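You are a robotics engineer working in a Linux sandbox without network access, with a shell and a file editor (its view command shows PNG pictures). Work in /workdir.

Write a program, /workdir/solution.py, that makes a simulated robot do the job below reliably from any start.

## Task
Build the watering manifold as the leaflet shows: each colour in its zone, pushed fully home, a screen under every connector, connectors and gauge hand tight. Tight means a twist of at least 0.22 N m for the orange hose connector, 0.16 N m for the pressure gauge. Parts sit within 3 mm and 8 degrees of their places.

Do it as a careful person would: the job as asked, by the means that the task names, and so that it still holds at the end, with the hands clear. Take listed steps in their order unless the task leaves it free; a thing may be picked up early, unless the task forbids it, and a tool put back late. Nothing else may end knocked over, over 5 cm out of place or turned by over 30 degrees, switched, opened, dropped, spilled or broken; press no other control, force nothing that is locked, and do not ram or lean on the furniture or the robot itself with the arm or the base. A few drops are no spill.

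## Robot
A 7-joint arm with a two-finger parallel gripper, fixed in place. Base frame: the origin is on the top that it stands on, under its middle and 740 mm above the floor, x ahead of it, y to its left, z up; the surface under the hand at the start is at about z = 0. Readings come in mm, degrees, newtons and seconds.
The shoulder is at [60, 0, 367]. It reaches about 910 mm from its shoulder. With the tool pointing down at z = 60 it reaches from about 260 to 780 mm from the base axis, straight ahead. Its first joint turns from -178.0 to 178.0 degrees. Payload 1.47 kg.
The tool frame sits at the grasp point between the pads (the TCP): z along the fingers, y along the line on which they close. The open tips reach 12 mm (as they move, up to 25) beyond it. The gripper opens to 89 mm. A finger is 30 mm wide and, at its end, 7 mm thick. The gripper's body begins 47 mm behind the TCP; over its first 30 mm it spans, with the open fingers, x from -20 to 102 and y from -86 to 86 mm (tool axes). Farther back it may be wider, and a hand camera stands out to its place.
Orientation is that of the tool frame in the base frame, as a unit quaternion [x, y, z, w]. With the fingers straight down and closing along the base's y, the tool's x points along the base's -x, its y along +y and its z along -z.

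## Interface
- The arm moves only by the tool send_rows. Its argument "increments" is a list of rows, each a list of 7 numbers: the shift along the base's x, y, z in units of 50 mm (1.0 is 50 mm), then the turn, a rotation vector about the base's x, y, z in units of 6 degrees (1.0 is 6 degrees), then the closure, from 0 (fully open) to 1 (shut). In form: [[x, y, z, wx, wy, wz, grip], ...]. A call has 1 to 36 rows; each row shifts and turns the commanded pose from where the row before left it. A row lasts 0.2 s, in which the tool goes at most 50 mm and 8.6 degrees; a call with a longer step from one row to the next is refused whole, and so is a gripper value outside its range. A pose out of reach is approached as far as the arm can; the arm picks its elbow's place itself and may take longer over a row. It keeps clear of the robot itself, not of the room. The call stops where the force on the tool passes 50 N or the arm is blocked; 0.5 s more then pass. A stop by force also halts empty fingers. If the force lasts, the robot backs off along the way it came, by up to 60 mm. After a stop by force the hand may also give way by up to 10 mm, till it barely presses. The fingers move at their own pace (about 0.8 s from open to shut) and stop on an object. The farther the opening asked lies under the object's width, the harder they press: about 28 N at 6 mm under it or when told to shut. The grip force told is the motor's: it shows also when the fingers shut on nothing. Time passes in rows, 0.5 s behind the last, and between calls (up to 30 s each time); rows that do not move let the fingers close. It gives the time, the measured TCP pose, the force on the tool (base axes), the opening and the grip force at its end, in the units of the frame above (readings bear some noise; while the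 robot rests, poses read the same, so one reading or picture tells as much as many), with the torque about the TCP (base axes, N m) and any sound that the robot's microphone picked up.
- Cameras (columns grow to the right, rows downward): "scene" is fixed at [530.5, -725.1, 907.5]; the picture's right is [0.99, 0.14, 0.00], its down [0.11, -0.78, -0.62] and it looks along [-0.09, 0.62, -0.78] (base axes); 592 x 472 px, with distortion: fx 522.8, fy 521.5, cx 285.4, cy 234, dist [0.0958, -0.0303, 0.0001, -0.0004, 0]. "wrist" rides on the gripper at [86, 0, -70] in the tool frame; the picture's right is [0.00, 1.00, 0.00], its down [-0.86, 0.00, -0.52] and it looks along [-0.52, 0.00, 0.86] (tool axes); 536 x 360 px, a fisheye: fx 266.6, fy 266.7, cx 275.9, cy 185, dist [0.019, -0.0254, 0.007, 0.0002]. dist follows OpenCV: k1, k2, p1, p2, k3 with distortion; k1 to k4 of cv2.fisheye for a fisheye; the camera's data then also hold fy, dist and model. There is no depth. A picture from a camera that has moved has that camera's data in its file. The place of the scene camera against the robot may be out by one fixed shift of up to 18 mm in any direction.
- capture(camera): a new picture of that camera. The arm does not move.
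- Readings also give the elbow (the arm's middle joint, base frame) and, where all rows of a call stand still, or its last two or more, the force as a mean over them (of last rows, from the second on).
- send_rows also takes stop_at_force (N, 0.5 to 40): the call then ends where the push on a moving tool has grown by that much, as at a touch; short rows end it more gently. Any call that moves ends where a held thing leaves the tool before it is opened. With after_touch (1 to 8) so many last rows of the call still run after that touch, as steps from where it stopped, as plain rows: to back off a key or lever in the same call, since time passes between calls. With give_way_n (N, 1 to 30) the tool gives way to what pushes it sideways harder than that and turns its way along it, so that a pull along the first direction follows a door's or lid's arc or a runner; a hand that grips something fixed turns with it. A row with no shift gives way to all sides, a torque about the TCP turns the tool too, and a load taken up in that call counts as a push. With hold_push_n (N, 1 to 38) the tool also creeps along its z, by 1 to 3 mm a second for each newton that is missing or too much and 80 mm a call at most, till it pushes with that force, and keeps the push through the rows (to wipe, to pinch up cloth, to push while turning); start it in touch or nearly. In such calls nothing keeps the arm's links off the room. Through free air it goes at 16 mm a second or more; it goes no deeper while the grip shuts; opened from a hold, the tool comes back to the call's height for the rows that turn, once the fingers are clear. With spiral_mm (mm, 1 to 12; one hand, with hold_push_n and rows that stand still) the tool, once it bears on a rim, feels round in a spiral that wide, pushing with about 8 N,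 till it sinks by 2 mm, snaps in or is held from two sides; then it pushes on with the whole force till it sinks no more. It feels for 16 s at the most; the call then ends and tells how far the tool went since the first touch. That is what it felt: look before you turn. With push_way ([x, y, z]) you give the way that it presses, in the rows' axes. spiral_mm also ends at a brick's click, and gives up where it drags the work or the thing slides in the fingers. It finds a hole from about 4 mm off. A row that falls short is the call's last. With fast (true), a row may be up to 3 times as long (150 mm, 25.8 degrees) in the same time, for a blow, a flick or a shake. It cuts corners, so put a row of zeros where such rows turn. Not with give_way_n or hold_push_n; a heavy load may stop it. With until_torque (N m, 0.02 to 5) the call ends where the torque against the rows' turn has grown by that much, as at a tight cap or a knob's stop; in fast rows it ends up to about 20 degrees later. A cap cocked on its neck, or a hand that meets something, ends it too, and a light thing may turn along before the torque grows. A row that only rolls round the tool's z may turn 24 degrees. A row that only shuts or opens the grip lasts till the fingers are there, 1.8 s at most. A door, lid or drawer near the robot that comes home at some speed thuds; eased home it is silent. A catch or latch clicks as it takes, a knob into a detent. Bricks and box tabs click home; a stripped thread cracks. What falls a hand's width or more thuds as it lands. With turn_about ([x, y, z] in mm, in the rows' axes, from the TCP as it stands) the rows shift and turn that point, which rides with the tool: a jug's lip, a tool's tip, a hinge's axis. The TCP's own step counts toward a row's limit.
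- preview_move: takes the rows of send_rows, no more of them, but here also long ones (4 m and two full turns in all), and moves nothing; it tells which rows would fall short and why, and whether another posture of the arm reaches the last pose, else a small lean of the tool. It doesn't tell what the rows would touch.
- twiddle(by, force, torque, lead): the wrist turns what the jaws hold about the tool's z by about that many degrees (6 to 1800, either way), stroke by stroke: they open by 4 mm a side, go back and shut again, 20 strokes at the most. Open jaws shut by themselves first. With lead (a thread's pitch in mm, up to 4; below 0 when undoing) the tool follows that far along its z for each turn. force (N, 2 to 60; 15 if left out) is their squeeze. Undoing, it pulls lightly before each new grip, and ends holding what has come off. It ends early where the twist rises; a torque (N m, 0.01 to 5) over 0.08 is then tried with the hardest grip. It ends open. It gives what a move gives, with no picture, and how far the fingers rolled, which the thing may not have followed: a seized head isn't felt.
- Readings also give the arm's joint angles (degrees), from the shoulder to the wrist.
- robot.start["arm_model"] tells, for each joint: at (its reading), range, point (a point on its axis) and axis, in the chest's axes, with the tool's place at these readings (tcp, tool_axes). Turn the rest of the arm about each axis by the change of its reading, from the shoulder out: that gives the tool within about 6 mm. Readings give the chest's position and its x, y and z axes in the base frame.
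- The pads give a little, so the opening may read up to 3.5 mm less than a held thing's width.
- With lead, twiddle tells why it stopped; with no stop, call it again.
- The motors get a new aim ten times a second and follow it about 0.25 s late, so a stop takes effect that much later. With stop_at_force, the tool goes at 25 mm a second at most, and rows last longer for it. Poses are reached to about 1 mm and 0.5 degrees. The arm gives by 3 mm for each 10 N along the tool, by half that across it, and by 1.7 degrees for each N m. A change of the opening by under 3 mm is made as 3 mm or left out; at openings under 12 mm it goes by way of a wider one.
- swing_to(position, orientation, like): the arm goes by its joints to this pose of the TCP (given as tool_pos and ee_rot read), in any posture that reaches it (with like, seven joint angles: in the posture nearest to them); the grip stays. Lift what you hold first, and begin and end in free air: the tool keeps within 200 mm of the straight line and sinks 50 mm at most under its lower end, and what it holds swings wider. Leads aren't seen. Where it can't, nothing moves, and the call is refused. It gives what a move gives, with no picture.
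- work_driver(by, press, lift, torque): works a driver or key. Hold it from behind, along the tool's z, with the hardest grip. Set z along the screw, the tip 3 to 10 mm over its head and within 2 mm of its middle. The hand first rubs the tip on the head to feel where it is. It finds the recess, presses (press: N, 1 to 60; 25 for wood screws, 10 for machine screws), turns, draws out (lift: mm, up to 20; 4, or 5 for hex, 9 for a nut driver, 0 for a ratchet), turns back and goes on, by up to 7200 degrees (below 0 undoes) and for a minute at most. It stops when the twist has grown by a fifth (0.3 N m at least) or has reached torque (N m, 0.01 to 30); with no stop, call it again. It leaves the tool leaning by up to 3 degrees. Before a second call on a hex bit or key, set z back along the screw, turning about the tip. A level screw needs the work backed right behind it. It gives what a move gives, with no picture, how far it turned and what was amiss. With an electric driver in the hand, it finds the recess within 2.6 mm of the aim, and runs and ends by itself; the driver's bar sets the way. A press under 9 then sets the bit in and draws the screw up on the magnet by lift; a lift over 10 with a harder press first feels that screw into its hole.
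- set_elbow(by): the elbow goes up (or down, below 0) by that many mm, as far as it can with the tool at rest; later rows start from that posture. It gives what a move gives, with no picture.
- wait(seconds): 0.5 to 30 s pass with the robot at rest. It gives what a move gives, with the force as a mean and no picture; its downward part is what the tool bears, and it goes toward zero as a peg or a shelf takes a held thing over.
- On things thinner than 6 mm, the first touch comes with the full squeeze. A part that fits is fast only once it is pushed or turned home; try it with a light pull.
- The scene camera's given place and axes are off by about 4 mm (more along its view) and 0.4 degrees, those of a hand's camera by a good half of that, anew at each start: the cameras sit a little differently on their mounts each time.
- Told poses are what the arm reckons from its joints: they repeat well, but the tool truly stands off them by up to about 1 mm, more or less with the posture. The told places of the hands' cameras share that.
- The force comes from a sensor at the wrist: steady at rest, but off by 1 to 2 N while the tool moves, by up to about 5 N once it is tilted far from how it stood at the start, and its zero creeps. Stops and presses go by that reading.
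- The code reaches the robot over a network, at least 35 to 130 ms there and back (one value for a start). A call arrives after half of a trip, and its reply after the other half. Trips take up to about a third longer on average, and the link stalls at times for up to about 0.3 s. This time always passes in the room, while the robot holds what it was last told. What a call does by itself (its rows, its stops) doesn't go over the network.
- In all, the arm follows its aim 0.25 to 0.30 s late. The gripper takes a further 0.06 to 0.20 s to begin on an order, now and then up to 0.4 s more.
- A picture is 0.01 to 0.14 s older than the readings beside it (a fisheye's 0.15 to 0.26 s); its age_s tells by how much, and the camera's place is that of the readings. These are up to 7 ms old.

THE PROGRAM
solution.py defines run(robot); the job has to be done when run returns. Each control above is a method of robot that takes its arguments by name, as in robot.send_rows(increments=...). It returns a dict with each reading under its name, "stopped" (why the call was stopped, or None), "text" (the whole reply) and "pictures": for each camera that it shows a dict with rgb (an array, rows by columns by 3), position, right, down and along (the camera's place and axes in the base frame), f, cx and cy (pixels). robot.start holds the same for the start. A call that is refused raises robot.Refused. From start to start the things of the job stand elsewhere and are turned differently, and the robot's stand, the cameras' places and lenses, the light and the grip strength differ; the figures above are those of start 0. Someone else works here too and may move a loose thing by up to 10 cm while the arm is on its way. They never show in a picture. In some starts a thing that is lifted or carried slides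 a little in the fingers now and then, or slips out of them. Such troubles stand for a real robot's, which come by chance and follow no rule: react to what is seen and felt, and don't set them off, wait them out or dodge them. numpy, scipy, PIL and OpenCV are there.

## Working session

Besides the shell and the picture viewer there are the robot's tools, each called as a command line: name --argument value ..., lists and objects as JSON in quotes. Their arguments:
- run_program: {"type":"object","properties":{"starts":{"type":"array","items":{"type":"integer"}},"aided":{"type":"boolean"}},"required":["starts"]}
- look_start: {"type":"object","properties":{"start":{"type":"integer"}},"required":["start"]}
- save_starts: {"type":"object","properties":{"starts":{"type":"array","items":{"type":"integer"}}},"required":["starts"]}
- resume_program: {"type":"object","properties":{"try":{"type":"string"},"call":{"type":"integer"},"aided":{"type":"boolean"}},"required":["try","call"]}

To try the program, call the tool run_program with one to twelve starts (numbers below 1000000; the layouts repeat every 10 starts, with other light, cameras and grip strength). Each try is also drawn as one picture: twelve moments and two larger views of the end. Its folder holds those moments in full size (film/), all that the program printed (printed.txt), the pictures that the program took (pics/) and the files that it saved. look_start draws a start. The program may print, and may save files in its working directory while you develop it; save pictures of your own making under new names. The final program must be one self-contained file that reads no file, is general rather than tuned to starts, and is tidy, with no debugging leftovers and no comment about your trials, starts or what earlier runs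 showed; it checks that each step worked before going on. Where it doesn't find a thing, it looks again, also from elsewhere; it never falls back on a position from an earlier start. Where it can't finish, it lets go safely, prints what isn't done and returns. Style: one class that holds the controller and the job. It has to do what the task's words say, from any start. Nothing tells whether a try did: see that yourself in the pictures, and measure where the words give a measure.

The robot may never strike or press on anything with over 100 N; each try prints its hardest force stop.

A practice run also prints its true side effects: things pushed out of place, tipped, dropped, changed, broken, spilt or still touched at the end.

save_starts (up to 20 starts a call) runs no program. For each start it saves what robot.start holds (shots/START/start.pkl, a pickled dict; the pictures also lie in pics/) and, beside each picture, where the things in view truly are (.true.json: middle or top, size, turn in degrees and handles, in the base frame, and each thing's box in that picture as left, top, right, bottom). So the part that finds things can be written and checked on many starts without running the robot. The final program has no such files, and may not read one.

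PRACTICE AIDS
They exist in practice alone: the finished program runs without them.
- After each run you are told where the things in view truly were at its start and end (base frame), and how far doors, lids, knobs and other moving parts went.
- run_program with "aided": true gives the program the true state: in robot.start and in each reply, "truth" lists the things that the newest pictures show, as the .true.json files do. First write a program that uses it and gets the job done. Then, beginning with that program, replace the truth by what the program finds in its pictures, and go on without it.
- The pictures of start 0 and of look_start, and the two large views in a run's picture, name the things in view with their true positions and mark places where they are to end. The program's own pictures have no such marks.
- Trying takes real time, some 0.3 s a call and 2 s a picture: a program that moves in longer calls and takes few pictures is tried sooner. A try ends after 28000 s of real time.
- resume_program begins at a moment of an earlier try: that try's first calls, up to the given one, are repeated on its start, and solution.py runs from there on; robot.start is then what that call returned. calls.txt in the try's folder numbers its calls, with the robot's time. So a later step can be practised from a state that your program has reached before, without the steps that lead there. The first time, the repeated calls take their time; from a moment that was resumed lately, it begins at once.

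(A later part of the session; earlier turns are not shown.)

```bash
cd /workdir && sed -n 930,1300p solution.py
```

```text
        points = np.array([(x, self.LABEL_Y + dy, self.LABEL_Z) for x, dy, _, _ in rim])
        directions = np.array([(ax, ay, 0) for _, _, ax, ay in rim], float)
        colours = np.full(len(points), self.COLOURS.index("wood"))
        warmth = np.array([[1], [0], [-1]], np.float32)
        rough, x = self.manifold, np.zeros(10)

        def pixels_of(x):
            self.mount = moved(np.eye(4), np.zeros(3), x[:6] * [2, 2, 2, 0.3, 0.3, 0.3])
            self.manifold = moved(rough, rough[:3, 3], np.r_[x[6:9] * [10, 10, 3], 0, 0, 3 * x[9]])
            for view in views:
                view.pose = view.told @ self.mount
            return np.vstack([self.project(view, apply(self.manifold, points)) for view in views])

        for reach in (7, 6, 5, 4, 3, 2, 1.5):
            pixels_of(x)
            placed = apply(self.manifold, points), directions @ self.manifold[:3, :3].T
            edges = [self.edges(view, *placed, colours, reach, warmth) for view in views]
            x = self.adjust(pixels_of, edges, x, reach / 3)
        found, across, weight = (np.concatenate(column) for column in zip(*edges))
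        error = np.abs(((pixels_of(x) - found) * across).sum(1))
        if (weight * (error < 1.5)).sum() < 250:
            raise Setback("the labels are not seen well enough")

    def measure_leaflet(self, views):
        """Finds the foot of the leaflet, which stands behind the manifold, by its white margin against the table."""
        face = turn(X, -self.LEAFLET_LEAN)
        marks = [(*apply(face, (x, 0, z)), "white", 1) for x in (-207, -204, 204, 207) for z in range(5, 60, 6)]
        marks += [(x, y, 0, "wood", 1) for x in (-217, -213, 213, 217) for y in range(0, 16, 3)]
        marks += [mark for x in range(-200, 201, 20)
                  for mark in ((*apply(face, (x, 0, 3)), "white", 1), (x, -3, 0, "wood", 1))]
        x, y, turned = grid(np.arange(-60, 61, 5), np.arange(110, 160, 4), np.arange(-5, 5.1, 1))
        self.leaflet = self.search(self.pattern(marks), self.manifold @ shift(x, y) @ turn(Z, turned), views,
                                   lambda pose: np.diag([3, 3, 0, 0, 0, 0.7]))

    def survey(self):
        """Measures the manifold from four sides, with the hand turned four ways, and finds the parts."""
        self.find_manifold()
        views = []
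        for x, rolled in ((-60, 0), (60, 90), (60, 180), (-60, 270)):
            views.append(self.aim_camera(apply(self.manifold, (x, self.LABEL_Y, 15)), 210, views, rolled))
        views += [self.aim_camera(apply(self.manifold, (x, y, 0)), 330) for x, y in self.BENCH]
        views = [self.hide(view, bench=False) for view in views]
        self.manifold = self.spot_manifold(views)[1]
        self.calibrate(views)
        self.measure_leaflet(views)
        self.discover([self.hide(view) for view in views])

    # ---------------------------------------------------------------- finding the parts

    def middle(self, part):
        return apply(part.pose, self.shapes[part.kind].middle)

    def ground(self, place):
        """The point under a place on the table, the holder or the board."""
        x, y, _ = apply(inverse(self.manifold), place)
        height = 15 if abs(x) < 190 and abs(y) < 50 else 6 if abs(x) < 135 and abs(y + 120) < 25 else 0
        return apply(self.manifold, (x, y, height))

    def best_views(self, place, views):
        """The up to three views that show a place best."""
        around = place + np.stack(grid((-20, 0, 20), (-20, 0, 20), (0,)), 1)
        worth = np.array([np.mean(~view.hidden[self.cells(view, self.project(view, around))]) ** 2
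                          / np.linalg.norm(view.pose[:3, 3] - place) for view in views])
        return [views[k] for k in np.argsort(-worth)[:3] if worth[k] >= 0.35 * worth.max()]

    def freedoms(self, pose, level):
        """The ways in which a resting thing's pose is uncertain, by how much; with level, those along the table."""
        ways = [[*4 * X, 0, 0, 0], [*4 * Y, 0, 0, 0], [0, 0, 0, *8 * Z], [0, 0, 0, *12 * pose[:3, 2]]]
        return np.array(ways if level else ways + [[*1.5 * Z, 0, 0, 0], [0, 0, 0, *2 * X], [0, 0, 0, *2 * Y]])

    def identify(self, kind, place, views):
        """The part of a kind, resting in any way near a place, that suits the views best in its colours and
        its edges; None if there is none."""
        shape, guesses = self.shapes[kind], []
        for tilt in shape.tilts:
            for roll in shape.rolls if tilt % 180 else (0,):
                headings = np.arange(0, 360, 20) if tilt % 180 or len(shape.rolls) > 1 else np.zeros(1)
                poses = shift(*self.ground(place)) @ turn(Z, headings) @ self.rest(shape, tilt, roll)
                pose = self.search(shape, poses, views, lambda pose: self.freedoms(pose, True))
                guesses.append((self.likeness(shape, pose, views), pose))
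        parts = []
        for likeness, pose in sorted(guesses, key=lambda guess: -guess[0])[:4]:
            if likeness > 0.15:
                pose = self.polish(shape, pose, views)
                outlined = np.mean([self.on_edges(shape, pose[None], view) for view in views])
                score = self.likeness(shape, pose, views) + outlined
                if score > 0.72:
                    parts.append(SimpleNamespace(kind=kind, pose=pose, score=score, tries=0))
        return max(parts, key=lambda part: part.score, default=None)

    def polish(self, shape, pose, views):
        """Fits a resting thing to the edges in the views; its height and tilt too, if it does not rest flat."""
        pose, propped = (self.refine(shape, pose, views, self.freedoms(pose, level)) for level in (True, False))
        if angle(pose[:3, 2], propped[:3, 2]) > 7 or abs(apply(propped - pose, shape.middle)[2]) > 4:
            pose = propped
        rolls = np.arange(-45, 46, 3)
        lows = np.array([self.lowest(shape, pose @ turn(Z, roll)) for roll in rolls]) - self.manifold[2, 3]
        return pose @ turn(Z, rolls[np.argmin(np.abs(rolls) - 9 * np.minimum(lows + 1, 0))])  # no handle in the table

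    def wanted(self, kind):
        """How many parts of a kind are neither fitted, nor held, nor known to lie somewhere."""
        known = self.loose + self.fitted + [self.held] * (self.held is not None)
        return (3 if kind in ("screen", "connector") else 1) - sum(part.kind == kind for part in known)

    def discover(self, views):
        """Looks in the views for the parts that are missing."""
        def free(kind, place):
            taken = [solid for part in self.loose for solid in self.part_solids(part.kind, part.pose)]
            return self.distance(place[None, None], 0, taken)[0] > 0.5 * self.shapes[kind].radius

        candidates = []
        for kind, shape in self.shapes.items():
            if self.wanted(kind):
                level = self.manifold @ shift(-40, -60, shape.height)
                colours = [shape.colour] + [self.COLOURS.index("white")] * (kind == "gauge")
                places = [place for place in self.peaks(views, colours, level, 430, 2 * shape.radius, 15)
                          if free(kind, place)]
                candidates += [self.identify(kind, place, self.best_views(place, views))
                               for place in places[:4 + self.wanted(kind)]]
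        for part in sorted(filter(None, candidates), key=lambda part: -part.score):
            if self.wanted(part.kind) and free(part.kind, self.middle(part)):
                self.loose.append(part)

    def gone(self, part, view):
        """Whether a view shows a part's place well, but not the part."""
        shape = self.shapes[part.kind]
        shown, area = self.cover(shape, part.pose[None], [view])
        near = np.linalg.norm(view.pose[:3, 3] - self.middle(part)) < 300
        close_by = shift(*grid((0, -1, 1), (0, -1, 1))) @ part.pose
        return (near and area[0] > shape.areas[shape.colours == shape.colour].sum() / 9 and shown[0] < 0.25 * area[0]
                and self.on_edges(shape, close_by, view).max() < 0.45)

    def forget(self, part):
        self.loose = [other for other in self.loose if other is not part]
        self.fitted = [other for other in self.fitted if other is not part]

    def update(self, view):
        """Follows the loose parts that have been moved; one that is not seen again keeps its old place."""
        gone = [part for part in self.loose if self.gone(part, view)]
        for part in gone:
            self.forget(part)
        if gone:
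            self.discover([view])
        for part in gone:
            if self.wanted(part.kind):
                self.loose.append(part)
        return view

    def hunt(self, kind, near):
        """Looks for a missing part: about where it was last, then all over the bench, each time from new sides."""
        spots = [(*apply(inverse(self.manifold), near)[:2], 300)] * 2
        spots += [(x, y, 320) for x, y in self.BENCH]
        spots += [(x, y, 230) for x in (-300, -150, 0, 150, 260) for y in (90, -90, -280)]
        views = []
        for x, y, distance in spots:
            try:
                views.append(self.hide(self.aim_camera(apply(self.manifold, (x, y, 0)), distance, views[-1:])))
            except Setback:
                continue
            self.discover(views[-1:])
            if any(part.kind == kind for part in self.loose):
                return
        raise Setback(f"the {kind} is nowhere to be seen")

    def examine(self, kind):
        """Measures a loose part of a kind from two sides."""
        place = self.pose[:3, 3]
        for _ in range(6):
            if not any(part.kind == kind for part in self.loose):
                self.hunt(kind, place)
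            part = min((part for part in self.loose if part.kind == kind),
                       key=lambda part: abs((inverse(self.manifold) @ part.pose)[1, 3] - 30) + 200 * part.tries)
            place, views = self.middle(part), []
            for distance in (200, 180):
                views.append(self.hide(self.aim_camera(place, distance, views)))
                if self.gone(part, views[-1]):
                    break
            else:
                found = self.identify(kind, place, views)
                if found and found.score > 0.85 and not any(self.gone(found, view) for view in views):
                    part.pose = found.pose
                    self.update(views[-1])
                    return part
            self.forget(part)
            self.discover(views[-1:])
        raise Setback(f"the {kind} cannot be made out")

    # ---------------------------------------------------------------- taking and setting down

    def holds(self, kind, to_fit):
        """Poses of the tool on a part, all closing along the part's y; the widths gripped, and costs."""
        shape, poses, widths, costs = self.shapes[kind], [], [], []
        limit = 165 if not to_fit else 0 if kind in self.THREADS else 45 if kind == "screen" else 90
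        for k, (low, high, radius) in enumerate(shape.grips[:1] if limit < 90 else shape.grips):
            short = high - low < (10 if to_fit else 18)  # such a stretch may be held off the pads' middle
            s, depth, lean, off = grid(np.linspace(low, high, int((high - low) / 8) + 2), (0, 2, 4, 6, 9, 13, 17),
                                       np.arange(-limit, limit + 1, 15), (0, -5, 5, -9, 9) if short else (0,))
            tip = self.tip(2 * radius)
            tools = shift(z=s) @ turn(Y, 180 - lean) @ shift(off, 0, depth - tip)
            axis = apply(inverse(tools), np.arange(low + 0.5, high)[:, None] * Z)
            on_pad = (np.abs(axis[..., 0]) < 13.5) & (np.abs(axis[..., 2] - tip + 16.5) < 14)
            contact = on_pad.sum(1)
            aside = np.abs((axis[..., 0] * on_pad).sum(1)) / np.maximum(contact, 1)
            good = contact >= min(8, 0.7 * (high - low))
            poses.append(tools[good])
            widths.append(np.full(good.sum(), 2 * radius))
            cost = np.maximum(0, min(20, high - low) - contact) / 3 + (aside / 6) ** 2 + 4 * k * (kind == "screen")
            costs.append(cost[good])
        return np.vstack(poses), np.concatenate(widths), np.concatenate(costs)

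    def way_costs(self, ways, width, opening, solids):
        """What ways (n, m, 4, 4) cost on which the hand passes open, and holds a width at the middle pose:
        the less room and reach are left, the more it leans and the more it is like a grasp that failed, the more."""
        tools = ways[:, ways.shape[1] // 2]
        lean, reach = angle(tools[:, :3, 2], -Z), self.spare_reach(ways).min(1)
        costs = (lean / 45) ** 2 + 2 * np.maximum(0, -tools[:, 2, 0]) + np.maximum(0, 40 - reach) / 10
        for miss in self.misses:
            apart = np.linalg.norm((tools - miss)[:, :3, 3], axis=1) / 30 + angle(tools[:, :3, 2], miss[:3, 2]) / 60
            costs += 10 * np.maximum(0, np.abs(tools[:, :3, 1] @ miss[:3, 1]) ** 4 - apart)
        room = np.where((lean < 100) & (reach > 2), 6.0, 0)
        open_hand = np.vstack([np.add(self.HAND_BALLS, [0, 0, 0, 4]), self.finger_balls(opening)])
        for poses, balls in [(tools, self.finger_balls(width)), *((poses, open_hand) for poses in ways.swapaxes(0, 1))]:
            left = room > 0.8
            if left.any():
                room[left] = np.minimum(room[left], self.hand_room(poses[left], balls, solids, 6.0))
        return np.where(room > 0.8, costs + (6 - room) ** 2 / 8, np.inf)

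    @staticmethod
    def way_to_take(tools):
        """Along the fingers to each pose of the tool, then straight up."""
        coming = [tools @ shift(z=-60), tools @ shift(z=-25)]
        return np.stack([*coming, tools, shift(z=15) @ tools, shift(z=45) @ tools], 1)

    @staticmethod
    def way_to_put(tools):
        """Straight down to each pose of the tool, then back along the fingers."""
        return np.stack([shift(z=45) @ tools, tools, tools @ shift(z=-40)], 1)

    def plan_grasp(self, part, seats, seat_costs, to_fit):
        """The best grasp from which a part can go to one of the seats, or None: the way of the tool, the posture
        at its start, the part's pose in the hand, the width gripped, the opening before and the least one after."""
        shape, solids = self.shapes[part.kind], self.solids(part)
        own = self.part_solids(part.kind, part.pose)
        holds, widths, costs = self.holds(part.kind, to_fit)
        poses = [part.pose] + [part.pose @ shift(z=shape.length) @ turn(Y, 180)] * ("riser" in part.kind)
        if part.kind in self.tops:
            poses = [max(poses, key=lambda pose: pose[:3, 2] @ self.tops[part.kind])]
        turns = np.vstack([pose @ turn(Z, heading(pose[2]) + np.arange(0, 360, 10)) for pose in poses])
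        options = []
        for width in np.unique(widths):
            index = np.flatnonzero(widths == width)
            seated = (seats[::3] @ holds[index, None]).reshape(-1, 4, 4)
            onward = self.way_costs(self.way_to_put(seated), width, width + 10, solids)
            costs[index] += (onward.reshape(len(index), -1) + seat_costs[::3]).min(1)
            index, about = grid(index[np.isfinite(costs[index])], np.arange(len(turns)))
            tools = turns[about] @ holds[index]
            keep = np.flatnonzero((tools[:, 2, 2] < -0.3) & (self.spare_reach(tools) > 2))
            for balls, things, least in ((self.finger_balls(width), solids, 0.8), (self.riding(width + 1), own, -0.3)):
                keep = keep[self.hand_room(tools[keep], balls, things, 1.0) > least] if len(keep) else keep
            for spare, extra in ((16, 0), (10, 0.7), (6, 2)) if len(keep) else ():
                ways = self.way_to_take(tools[keep])
                total = costs[index[keep]] + extra + self.way_costs(ways, width, width + spare, solids)
                total[self.hand_room(ways[:, 1:3], self.riding(width + spare), own, 2.0).min(1) < 1.5] = np.inf
                options += [(c, k, a, width + spare) for c, k, a in zip(total, index[keep], about[keep])
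                            if np.isfinite(c)]
        best_of = {}
        for option in sorted(options):
            best_of.setdefault((option[2], round(heading(holds[option[1], ::2, 2]))), option)
        if not best_of:
            return None
        total, index, about, openings = (np.array(column) for column in zip(*best_of.values()))
        ways = self.way_to_take(turns[about] @ holds[index])
        for _ in range(6):
            best = self.choose(ways, total)
            if best is None:
                return None
            _, k, posture = best
            onward, width = self.way_to_put(seats @ holds[index[k]]), widths[index[k]]
            if self.choose(onward, self.way_costs(onward, width, width + 10, solids) + seat_costs, posture):
                return SimpleNamespace(way=ways[k], posture=posture, width=width, opening=openings[k],
                                       in_hand=inverse(ways[k, 2]) @ poses[about[k] // 36],
                                       least=5 if part.kind == "screen" else width - 4.5)
            total[angle(holds[index, :3, 2], holds[index[k], :3, 2]) < 1] = np.inf
        return None

    def grasp(self, part, plan):
        """Comes over a part, makes sure of its place, takes it and lifts it."""
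        shape = self.shapes[part.kind]
        part.tries += 1
        self.open_to(plan.opening)
        self.travel(plan.posture)
        self.trim(plan.way[0])
        view = self.hide(self.look())
        if self.gone(part, view):
            self.forget(part)
            self.discover([view])
            raise Setback(f"the {part.kind} has been moved")
        self.update(view)
        change = self.refine(shape, part.pose, [view], self.freedoms(part.pose, True)[:2] / 6) @ inverse(part.pose)
        way = change @ plan.way
        room = self.hand_room(way[:3], self.riding(plan.opening), self.solids(part)).min()
        if room < -1 or np.abs(change[:2, 3]).max() > 3:
            raise Setback(f"things have changed around the {part.kind}")
        self.retreat = way[0]
        self.misses.append(way[2])
        if not self.in_reach(way[2]):
            raise Setback(f"the arm would fall short of the {part.kind}")
        if self.line(way[1], step=10, stop_at_force=4) or self.line(way[2] @ shift(z=-2), step=3, stop_at_force=4):
            raise Setback(f"the fingers met something on their way to the {part.kind}")
        self.line(way[2], step=1, stop_at_force=4)
        self.open_to(0)
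        if not plan.least < self.gap < plan.width + 3:
            raise Setback(f"the fingers shut to {self.gap:.0f} mm on the {part.kind}, not to {plan.width:.0f} mm")
        self.misses.pop()
        self.forget(part)
        self.held, self.in_hand, self.width = part, inverse(self.pose) @ way[2] @ plan.in_hand, plan.width
        self.in_hand = shift(y=-apply(self.in_hand, shape.middle)[1]) @ self.in_hand
        self.retreat = None
        self.glide(way[4] if self.in_reach(way[4]) else way[3], step=10)

    def has_slid(self):
        """Looks whether the held part's outline suits another place between the pads better than its own."""
        shape, view = self.shapes[self.held.kind], self.hide(self.look(), bench=False, margin=-1)
        steps = np.array([0, *range(1, 14), *range(-13, 0)])
        x, z, turned = grid(steps, steps, steps[steps % 2 == 0])
        middle, far = apply(self.in_hand, shape.middle), np.linalg.norm([x, z, turned], axis=0)
        poses = self.pose @ shift(x, 0, z) @ shift(*middle) @ turn(Y, turned) @ shift(*-middle) @ self.in_hand
        shares = self.on_edges(shape, poses, view) - far / 400
        return shares.max() > shares[far < 3].max() + 0.055

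    def carry(self, seats, seat_costs, turning=0):
        """Brings the held part over the best of the seats, from which the tool can turn it by so many
        degrees. Returns the tool's pose with the part seated."""
        ways = self.way_to_put(seats @ inverse(self.in_hand))
        costs = self.way_costs(ways, self.width, self.width + 10, self.solids()) + seat_costs
        spins = seats[:, None] @ turn(Z, -np.arange(0, turning + 1, 20)) @ inverse(self.in_hand)
        return self.go(np.concatenate([ways[:, :1], spins] + [ways[:, 2:]] * (not turning), 1), costs)[1]

    def let_go(self, among):
        """Opens the fingers and draws them back; the part stays where it is, among the loose or the fitted ones."""
        among.append(self.held)
        self.held.pose = self.pose @ self.in_hand
        if self.held.kind in self.tops:
            self.tops[self.held.kind] = self.held.pose[:3, 2]
        self.held = None
        self.retreat = self.pose @ shift(z=-40)
        self.open_to(self.width + 10)
        self.back_off()

    def back_off(self):
        """Draws the hand back from among things, the way that was kept for it."""
        if self.retreat is not None:
            retreat, self.retreat = self.retreat, None
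            self.glide(retreat, step=15)

    def stances(self, kind):
        """The poses, with its y level, in which a part can be let go on the table; and their costs."""
        shape = self.shapes[kind]
        tilts, rolls = grid(shape.tilts + shape.tipping, (-90, 90))
        poses = [turn(Z, roll / 10) @ self.rest(shape, tilt, 90) @ turn(Z, roll) for tilt, roll in zip(tilts, rolls)]
        return np.array(poses), np.where(tilts == shape.tilts[0], 0, 6 + tilts / 5)

    def resting_places(self, stances, stance_costs):
        """Poses in which a part can be set down on the freest spots of the table, and their costs."""
        spots = apply(self.manifold, np.stack(grid(np.arange(-280, 231, 30), np.arange(-360, -150, 30), (0,)), 1))
        low, high = (self.distance(spots[:, None] + height * Z, 0, self.solids()[1:], most)
                     for height, most in ((10, 80), (130, 120)))
        crowding = (80 - low) / 10 + (120 - high) / 20 + np.abs(np.linalg.norm(spots, axis=1) - 480) / 80
        seats, costs = [], []
        for _ in range(3):
            spot, cost = spots[np.argmin(crowding)], crowding.min()
```

```bash
cd /workdir && sed -n 1300,1683p solution.py
```

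```text
            spot, cost = spots[np.argmin(crowding)], crowding.min()
            crowding[np.linalg.norm(spots - spot, axis=1) < 80] = np.inf
            seats += [shift(*spot) @ turn(Z, np.arange(0, 360, 36)) @ stance for stance in stances]
            costs.append(cost + np.repeat(stance_costs, 10))
        return np.vstack(seats), np.concatenate(costs)

    def lower(self, tool):
        """Lowers the held part, to about a pose of the tool, till it touches the table, and leaves it there."""
        if self.pose[2, 3] > tool[2, 3] + 12:
            self.line(shift(z=12) @ tool, step=5, stop_at_force=3)
        for _ in range(3):  # the force reading drifts, so a touch too high up is tried again
            self.line(shift(z=-8) @ tool, step=1, stop_at_force=2)
            if self.pose[2, 3] < tool[2, 3] + 4:
                break
        self.let_go(self.loose)

    def set_down(self):
        """Leaves the held part on a free spot of the table: as it is best taken up again, or else as it lay."""
        shape, (stances, costs) = self.shapes[self.held.kind], self.stances(self.held.kind)
        as_it_lay = shift(*-self.middle(self.held)) @ self.held.pose
        like = np.argmin(np.abs(stances[:, 2, 2] - as_it_lay[2, 2]))
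        stances = [shift(z=-self.lowest(shape, stance)) @ stance
                   for stance in (*stances @ turn(Z, 90 - heading(self.in_hand[1])), as_it_lay)]
        seats, costs = self.resting_places(stances, np.r_[costs, costs[like] + 4])
        drops = np.array([[0], [3], [15]])
        self.lower(self.carry(np.vstack(shift(z=drops) @ seats), (costs + 2 * drops).ravel()))

    def pinches(self, part, draws, solids):
        """Of fingertips set to a loose part as drawn, those that pinch it, if only askew or by an edge:
        each with its cost, its draw, the tool's way and the width."""
        s, azimuth, lean, roll, off, depth = draws.T
        tips = hand(apply(part.pose, s[:, None] * Z).T, azimuth, lean) @ turn(Z, roll) @ shift(off, 0, depth)
        tools = tips @ shift(z=-24)
        room = self.hand_room(tools, np.array(self.HAND_BALLS, float), solids, 6.0)
        skin = np.array([(x + r * np.cos(a), r * np.sin(a), s) for x, low, high, r in self.shapes[part.kind].cylinders
                         for s in np.linspace(low, high, int((high - low) / 2) + 2)
                         for a in np.radians(range(0, 360, 12))])
        found = []
        for k in np.flatnonzero((self.spare_reach(tools) > 2) & (room > 3))[:4000]:
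            points = apply(inverse(tips[k]) @ part.pose, skin)
            beyond = np.maximum(np.abs(points[:, 0]) - 15, points[:, 2])  # how far outside the pads
            outer, beyond = points[beyond < 1.5], beyond[beyond < 1.5]
            if np.sum(beyond < -2) > 10 and 8 < np.ptp(outer[:, 1]) < 76:
                (low, high), width = np.percentile(outer[:, 1], (0, 100)), np.ptp(outer[:, 1])
                # How much the part narrows from the pads' edges inward: the more, the sooner it is squeezed out.
                slopes = [max(np.min(side[beyond < -inset], initial=6)
                              for side in (high - outer[:, 1], outer[:, 1] - low)) / 3.5 for inset in (2, 5, 8)]
                across = outer[outer[:, 1] > high - 1].mean(0) - outer[outer[:, 1] < low + 1].mean(0)
                skew = np.linalg.norm(across[::2]) / width
                if max(slopes[0], skew) < 1.5:
                    way = self.way_to_take(tips[k:k + 1] @ shift(0, (low + high) / 2, -self.tip(width)))[0]
                    found.append(SimpleNamespace(cost=np.dot(slopes, (10, 6, 2)) + 8 * skew, draw=draws[k], way=way,
                                                 width=2 * np.ceil(width / 2)))
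        for width in {pinch.width for pinch in found}:
            alike = [pinch for pinch in found if pinch.width == width]
            costs = self.way_costs(np.array([pinch.way for pinch in alike]), width, width + 8, solids)
            for pinch, cost in zip(alike, costs):
                pinch.cost += cost
        return [pinch for pinch in found if np.isfinite(pinch.cost)]

    def plan_pinch(self, part):
        """For a part that offers no proper hold: draws pinches at random, then ever closer around the best one
        from each side, and returns the best of all as a plan for a grasp."""
        low, high = [0, 0, 0, 0, -13, -2], [self.shapes[part.kind].length, 360, 80, 360, 13, 16]
        solids, found = self.solids(part), []
        for _ in range(10):
            if len(found) < 40:
                found += self.pinches(part, self.random.uniform(low, high, (30000, 6)), solids)
        for scale in (1, 1, 0.7, 0.5, 0.3) if found else ():
            draws = self.random.choice([pinch.draw for pinch in found], 2000)
            found += self.pinches(part, self.random.normal(draws, scale * np.array([4, 10, 6, 10, 3, 2])), solids)
            sides = {}
            for pinch in sorted(found, key=lambda pinch: pinch.cost):
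                sides.setdefault(tuple(np.round(2.5 * pinch.way[2, :3, ::2]).ravel()), pinch)
            found = list(sides.values())[:60]
        best = self.choose(np.array([pinch.way for pinch in found]), [pinch.cost for pinch in found])
        if best is None:
            part.tries += 1
            raise Setback(f"there is no way to take the {part.kind}")
        way, width = found[best[1]].way, found[best[1]].width
        return SimpleNamespace(way=way, posture=best[2], in_hand=inverse(way[2]) @ part.pose, width=width,
                               opening=width + 8, least=5)

    def fetch(self, kind, seats):
        """Takes a part so that it can be fitted. One that lies too awkwardly is first set down better."""
        for _ in range(5):
            part = self.examine(kind)
            plan = self.plan_grasp(part, seats, np.zeros(len(seats)), to_fit=True)
            if plan:
                return self.grasp(part, plan)
            plan = self.plan_grasp(part, *self.resting_places(*self.stances(kind)), to_fit=False)
            self.grasp(part, plan or self.plan_pinch(part))
            self.set_down()
        raise Setback(f"the {kind} does not come to lie so that it can be fitted")

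    # ---------------------------------------------------------------- fitting

    def stack(self, port):
        """The parts at a port, from below."""
        return [part for part in self.fitted if part.port == port]

    def mouth(self, port):
        """The frame on top of what there is at a port, with x to the labels."""
        tops = [apply(inverse(self.manifold) @ part.pose, self.shapes[part.kind].length * Z)[2]
                for part in self.stack(port)]
        return self.manifold @ shift(self.PORTS[port], 0, max(tops, default=self.RIM)) @ turn(Z, -90)

    def bring(self, kind, port):
        """Fetches a part and leaves it in the mouth of its port; a threaded one with its thread caught."""
        mouth, fit = self.mouth(port), self.FITS[kind.split()[-1]]
        turns = np.arange(-180, 180, 15)
        seats = mouth @ shift(z=-fit.held) @ turn(Z, turns)
        self.fetch(kind, seats)
        tool = self.carry(seats, np.abs(turns) / 150 * ("valve" in kind), 240 * (kind in self.THREADS))
        if kind != "screen" and self.has_slid():  # a screen is squeezed out of its shape
            raise Setback(f"the {kind} has slid in the fingers")
        self.retreat, over = shift(z=45) @ tool, shift(z=fit.held + 4) @ tool
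        if self.line(over, step=4, stop_at_force=4):
            raise Setback(f"the {kind} met something on its way down")
        self.trim(over)
        self.heard, unloaded = "", self.force[2]

        def depth():
            return mouth[2, 3] - (self.pose @ self.in_hand)[2, 3]

        self.line(shift(z=-4) @ tool, step=1, stop_at_force=3)
        if depth() < max(fit.least + 1, fit.held - 6) or kind in self.THREADS:
            self.send(np.zeros((3, 6)), hold_push_n=fit.push, spiral_mm=4, push_way=[0, 0, -1])
            self.relieve(unloaded)
        if depth() < fit.least:
            raise Setback(f"the {kind} does not go into its place")
        if kind in self.THREADS:
            axis = (self.pose @ self.in_hand)[:3, 3] - self.pose[:3, 3]
            self.screw(min(260, self.spare_roll()), turn_about=axis.tolist(), until_torque=0.15)
            if not self.holds_fast(unloaded):
                raise Setback(f"the thread of the {kind} has not caught")
        part = self.held
        part.port, part.home, part.tries = port, mouth @ shift(z=-fit.home), 0
        if kind == "gauge":
            part.home[:2, 3] = (self.pose @ self.in_hand)[:2, 3]
        self.let_go(self.fitted)
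        return part

    def relieve(self, unloaded):
        """Rises till the tool barely presses."""
        for _ in range(4):
            if self.force[2] - unloaded > 2:
                self.send([[0, 0, 0.25 * (self.force[2] - unloaded), 0, 0, 0], [0] * 6, [0] * 6])

    def holds_fast(self, unloaded):
        """Whether the held part bears a light pull."""
        self.relieve(unloaded)
        for _ in range(8):
            self.send([[0, 0, 0.7, 0, 0, 0], [0] * 6, [0] * 6])
            if self.force[2] < unloaded - 2.5:
                return True
        return False

    def from_above(self, part, height, gap, headings, turning=0):
        """Brings the fingertips straight over a height on a fitted part, ready to turn it by so many
        degrees (clockwise). Returns the tool's pose at that height."""
        self.open_to(gap)
        tools = part.home @ hand((0, 0, height + self.tip(gap)), headings)
        top = self.stack(part.port)[-1]
        rise = self.shapes[top.kind].length + top.home[2, 3] - part.home[2, 3] - height + 25
        turns = np.linspace(0, turning, 1 + int(abs(turning) + 19) // 20)
        ways = np.stack([shift(z=rise) @ tools] + [tools @ turn(Z, degrees) for degrees in turns], 1)
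        room = self.hand_room(ways, self.riding(gap), self.solids(*self.stack(part.port))).min(1)
        way = self.go(ways, np.where(room > 2, np.maximum(0, 12 - room) / 2, np.inf))
        self.trim(way[0])
        self.retreat = way[0]
        return way[1]

    def feel(self, tool):
        """Lowers the tool to about a pose till it touches: how far above the pose that is."""
        if not self.line(shift(z=7) @ tool, step=3, stop_at_force=4):
            self.line(shift(z=-6) @ tool, step=0.8, stop_at_force=3)
        return self.pose[2, 3] - tool[2, 3]

    def press(self, part, force):
        """Presses on a fitted part with the shut fingers, step by step harder up to a force or till it snaps in.
        Tells how far it then stands above its home."""
        tool = self.from_above(part, self.shapes[part.kind].length, 0, np.arange(0, 360, 30))
        above = self.feel(tool)
        if force and above > -3.5:
            unloaded, pushed = self.force, np.zeros(3)
            for _ in range(30):
                load = self.force - unloaded
                if load[2] > (15 if "snap" in self.heard else force):
                    break
                aside = 0.4 * (tool - self.pose)[:2, 3] + 0.12 * load[:2]  # the arm gives sideways under a load
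                step = np.r_[np.clip(aside, -1, 1), -1.5 if load[2] < 10 else -0.8]
                pushed += step
                self.send([[*step, 0, 0, 0], [0] * 6, [0] * 6])
            self.send([[*-pushed / 4, 0, 0, 0]] * 4 + [[0, 0, 3, 0, 0, 0]])
            self.trim(shift(z=self.pose[2, 3] - tool[2, 3]) @ tool)
            above = self.feel(tool)
        self.back_off()
        return above

    def push_home(self, part):
        """Pushes a riser or a valve till it snaps in; feels whether a screen lies on its seat. What is not home is
        taken out again. Both ends of a riser look alike, but it snaps in one way up only."""
        snaps = part.kind != "screen"
        above = self.press(part, 41 * snaps)
        if above < (-3.5 if snaps else -1.3):
            self.forget(part)
            raise Setback(f"the {part.kind} is not in its place")
        part.pose = shift(z=above) @ part.home @ turn(Z, heading((inverse(part.home) @ part.pose)[:, 0]))
        if "snap" in self.heard if snaps else above < 1.5:
            return
        if "riser" in part.kind and above < 4:
            self.tops[part.kind] = -Z
        plan = self.plan_grasp(part, *self.resting_places(*self.stances(part.kind)), to_fit=False)
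        if plan:
            self.grasp(part, plan)
        raise Setback(f"the {part.kind} has not gone home")

    def spare_roll(self):
        """How far the last joint can still turn the tool clockwise."""
        return self.high[6] - 15 - self.joints[6]

    def screw(self, degrees, push=5, **options):
        """Turns the tool clockwise, pushing lightly; tells how far it has turned."""
        before, rows = heading(self.pose[:, 0]), int(degrees / 8) + 1
        self.send([[0] * 6] * 2 + [[0, 0, 0, 0, 0, -degrees / rows]] * rows, hold_push_n=push, **options)
        return (before - heading(self.pose[:, 0]) + 20) % 360 - 20

    def clasp(self, part, tool, width):
        """Shuts the fingers on a fitted part."""
        if self.line(tool, step=5, stop_at_force=5):
            raise Setback(f"the fingers met something on their way to the {part.kind}")
        self.trim(tool)
        self.open_to(0)
        if abs(self.gap - width) > 4:
            raise Setback(f"the fingers did not shut on the {part.kind} as they should")

    def screw_home(self, part):
        """Runs a threaded part down, stroke by stroke, and tightens it."""
        thread, (low, _, radius) = self.THREADS[part.kind], self.shapes[part.kind].grips[0]
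        tool = self.from_above(part, low + 4.5, 2 * radius + 12, np.arange(0, 360, 15), 240)
        turned, seated = 0, False
        while True:
            self.clasp(part, shift(*tool[:3, 3]) @ hand((0, 0, 0), heading(-self.pose[:, 0])), 2 * radius)
            if seated:
                break
            turned += self.screw(min(250, self.spare_roll() - 12), until_torque=0.12) + self.screw(10)
            seated = self.twist > 0.11 or turned > 360 * thread.turns
            self.open_to(2 * radius + 12)
            rows = int((self.joints[6] + (60 if seated else 130)) / 20)
            self.send([[0, 0, 0, 0, 0, 20]] * max(rows, 0))
        part.tries += 1
        twist = self.tighten(thread.tight + 0.09, thread.aside and thread.aside + 3 * min(part.tries - 1, 2))
        self.open_to(2 * radius + 12)
        self.back_off()
        if twist < thread.tight + 0.04:
            raise Setback(f"the {part.kind} has taken a twist of only {twist:.2f} N m")
        part.pose = part.home

    def tighten(self, wanted, aside):
        """Turns on in small steps till a twist holds, and tells the twist reached. A valve would turn along on its
        riser before that, so the hand first pushes it aside till it binds, and afterwards sets it upright again."""
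        unloaded, step, steps, idle = self.force, 2 * self.pose[:3, 1], 0, self.twist
        while steps < 10 and np.hypot(*(self.force - unloaded)[:2]) < aside:
            self.send([[*step, 0, 0, 0], [0] * 6, [0] * 6])
            steps += 1
        idle, last, held = (idle + self.twist) / 2, 0.0, 0.0
        for _ in range(14):
            self.send([[0, 0, 0, 0, 0, -1.25]] * 2 + [[0] * 6] * 2)
            held, last = max(held, min(last, self.twist - idle)), self.twist - idle
            if held >= wanted or "crack" in self.heard:
                break
        self.send([[*-steps * step / 4, 0, 0, 0.5]] * 4)
        self.aim = self.pose.copy()
        return held

    def measure_handle(self, valve):
        """By how many degrees a fitted valve's handle is turned from its place, anticlockwise. It is seen from
        straight above, beside the connector, whose middle shows how the two lean."""
        connector, level = self.stack(valve.port)[-1], 50.4
        views = [self.aim_camera(apply(valve.home, level * Z), 190, slants=(0,))]
        seen = self.refine(self.shapes[connector.kind], connector.home, views, 2 * np.eye(6)[:2])
        lean = (seen - connector.home)[:3, 3]
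        marks = [(x, y, level, colour, 1) for x in (26, 28, 30, 32) for y in (-2.5, 0, 2.5)
                 for colour in ("black", "dark")]
        marks += [(x, y, level, "black", -1) for x in (28, 30, 32) for y in (-6.5, -5, 5, 6.5)]
        marks += [(21.5, y, level, self.VALVES[valve.port], 2) for y in range(-4, 5, 2)]
        turns = np.arange(-180, 180, 0.5)
        shown = self.cover(self.pattern(marks), shift(*0.6 * lean) @ valve.home @ turn(Z, turns), views)[0]
        if shown.max() < 14:
            raise Setback(f"the handle of the {valve.kind} is not to be seen")
        off = heading(np.maximum(0, shown - 0.75 * shown.max()) @ turn(Z, turns)[:, :2, 0])
        valve.pose = shift(z=valve.pose[2, 3] - valve.home[2, 3]) @ valve.home @ turn(Z, off)
        return off

    def align(self, valve):
        """Turns a fitted valve, by its body, till the handle points to the labels."""
        _, high, radius = self.shapes[valve.kind].grips[1]
        for _ in range(4):
            off = self.measure_handle(valve)
            if abs(off) < 3.5:
                return
            tool = self.from_above(valve, high - 11, 2 * radius + 9, off + np.array([-25, 0, 25, 155, 180, 205]), off)
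            self.clasp(valve, tool, 2 * radius)
            self.line(tool @ turn(Z, off + 0.5 * np.sign(off)), step=6)
            valve.pose = valve.pose @ turn(Z, -off)
            self.open_to(2 * radius + 9)
            self.retreat = shift(z=self.retreat[2, 3] - tool[2, 3]) @ self.aim
            self.back_off()
        raise Setback(f"the handle of the {valve.kind} stays turned")

    # ---------------------------------------------------------------- the job

    def steps(self):
        """The leaflet's steps in their order, as the kind of part and its port."""
        risers, valves = [c + " riser" for c in self.RISERS], [c + " valve" for c in self.VALVES]
        rounds = risers, valves, ["screen"] * 3, ["connector"] * 3
        return [("gauge", 3)] + [(kind, port) for kinds in rounds for port, kind in enumerate(kinds)]

    def recover(self):
        """After a setback: lets go of what is fitted, draws the hand back and sets down what it holds."""
        if self.held is None and self.closure == 1 and self.gap > 4:
            self.open_to(self.gap + 10)
        self.back_off()
        if self.held is not None:
            self.set_down()

    def persist(self, action, *arguments, attempts=12):
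        """Does something, and begins it again after each setback."""
        for _ in range(attempts):
            try:
                self.recover()
                return action(*arguments)
            except (Setback, self.robot.Refused) as setback:
                print(f"Setback: {setback}")
        raise Setback("it has gone wrong too often")

    def fit(self, kind, port):
        """One step of the leaflet, taken up from where it stands."""
        stack = self.stack(port)
        part = stack[-1] if stack and stack[-1].kind == kind else self.bring(kind, port)
        if kind not in self.THREADS:
            return self.push_home(part)
        if part.pose is not part.home:
            self.screw_home(part)
        if kind == "connector":
            self.align(self.stack(port)[1])
        above = self.press(part, 25 if kind == "connector" else 0)
        if abs(above) > 3.5:
            raise Setback(f"the {kind} stands {above:.1f} mm off its height")

    def withdraw(self):
        """Takes the empty hand away from the work."""
        if self.manifold is not None:
            self.aim_camera(apply(self.manifold, (0, -80, 100)), 380)

    def leave(self):
        """Where no good place can be reached: lowers what is held till it rests on something, and lets go."""
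        if self.held is not None:
            self.width, self.held, rise = self.gap, None, self.aim
            self.line(shift(z=-self.pose[2, 3]) @ self.aim, step=3, stop_at_force=3)
            self.open_to(self.width + 10)
            self.line(rise, step=10, stop_at_force=8)

    def build(self):
        """Does the whole job, and tells how it went."""
        to_do = self.steps()
        try:
            self.persist(self.survey, attempts=4)
            while to_do:
                self.persist(self.fit, *to_do[0])
                to_do.pop(0)
        except Exception as trouble:
            print(f"Giving up: {trouble}")
        try:
            self.persist(self.withdraw, attempts=4)
        except Setback:
            self.leave()
        left = ", ".join(f"{kind} at port {port + 1}" for kind, port in to_do)
        print(f"Not done: {left}" if left else "The manifold is built.")


def run(robot):
    Builder(robot).build()
```

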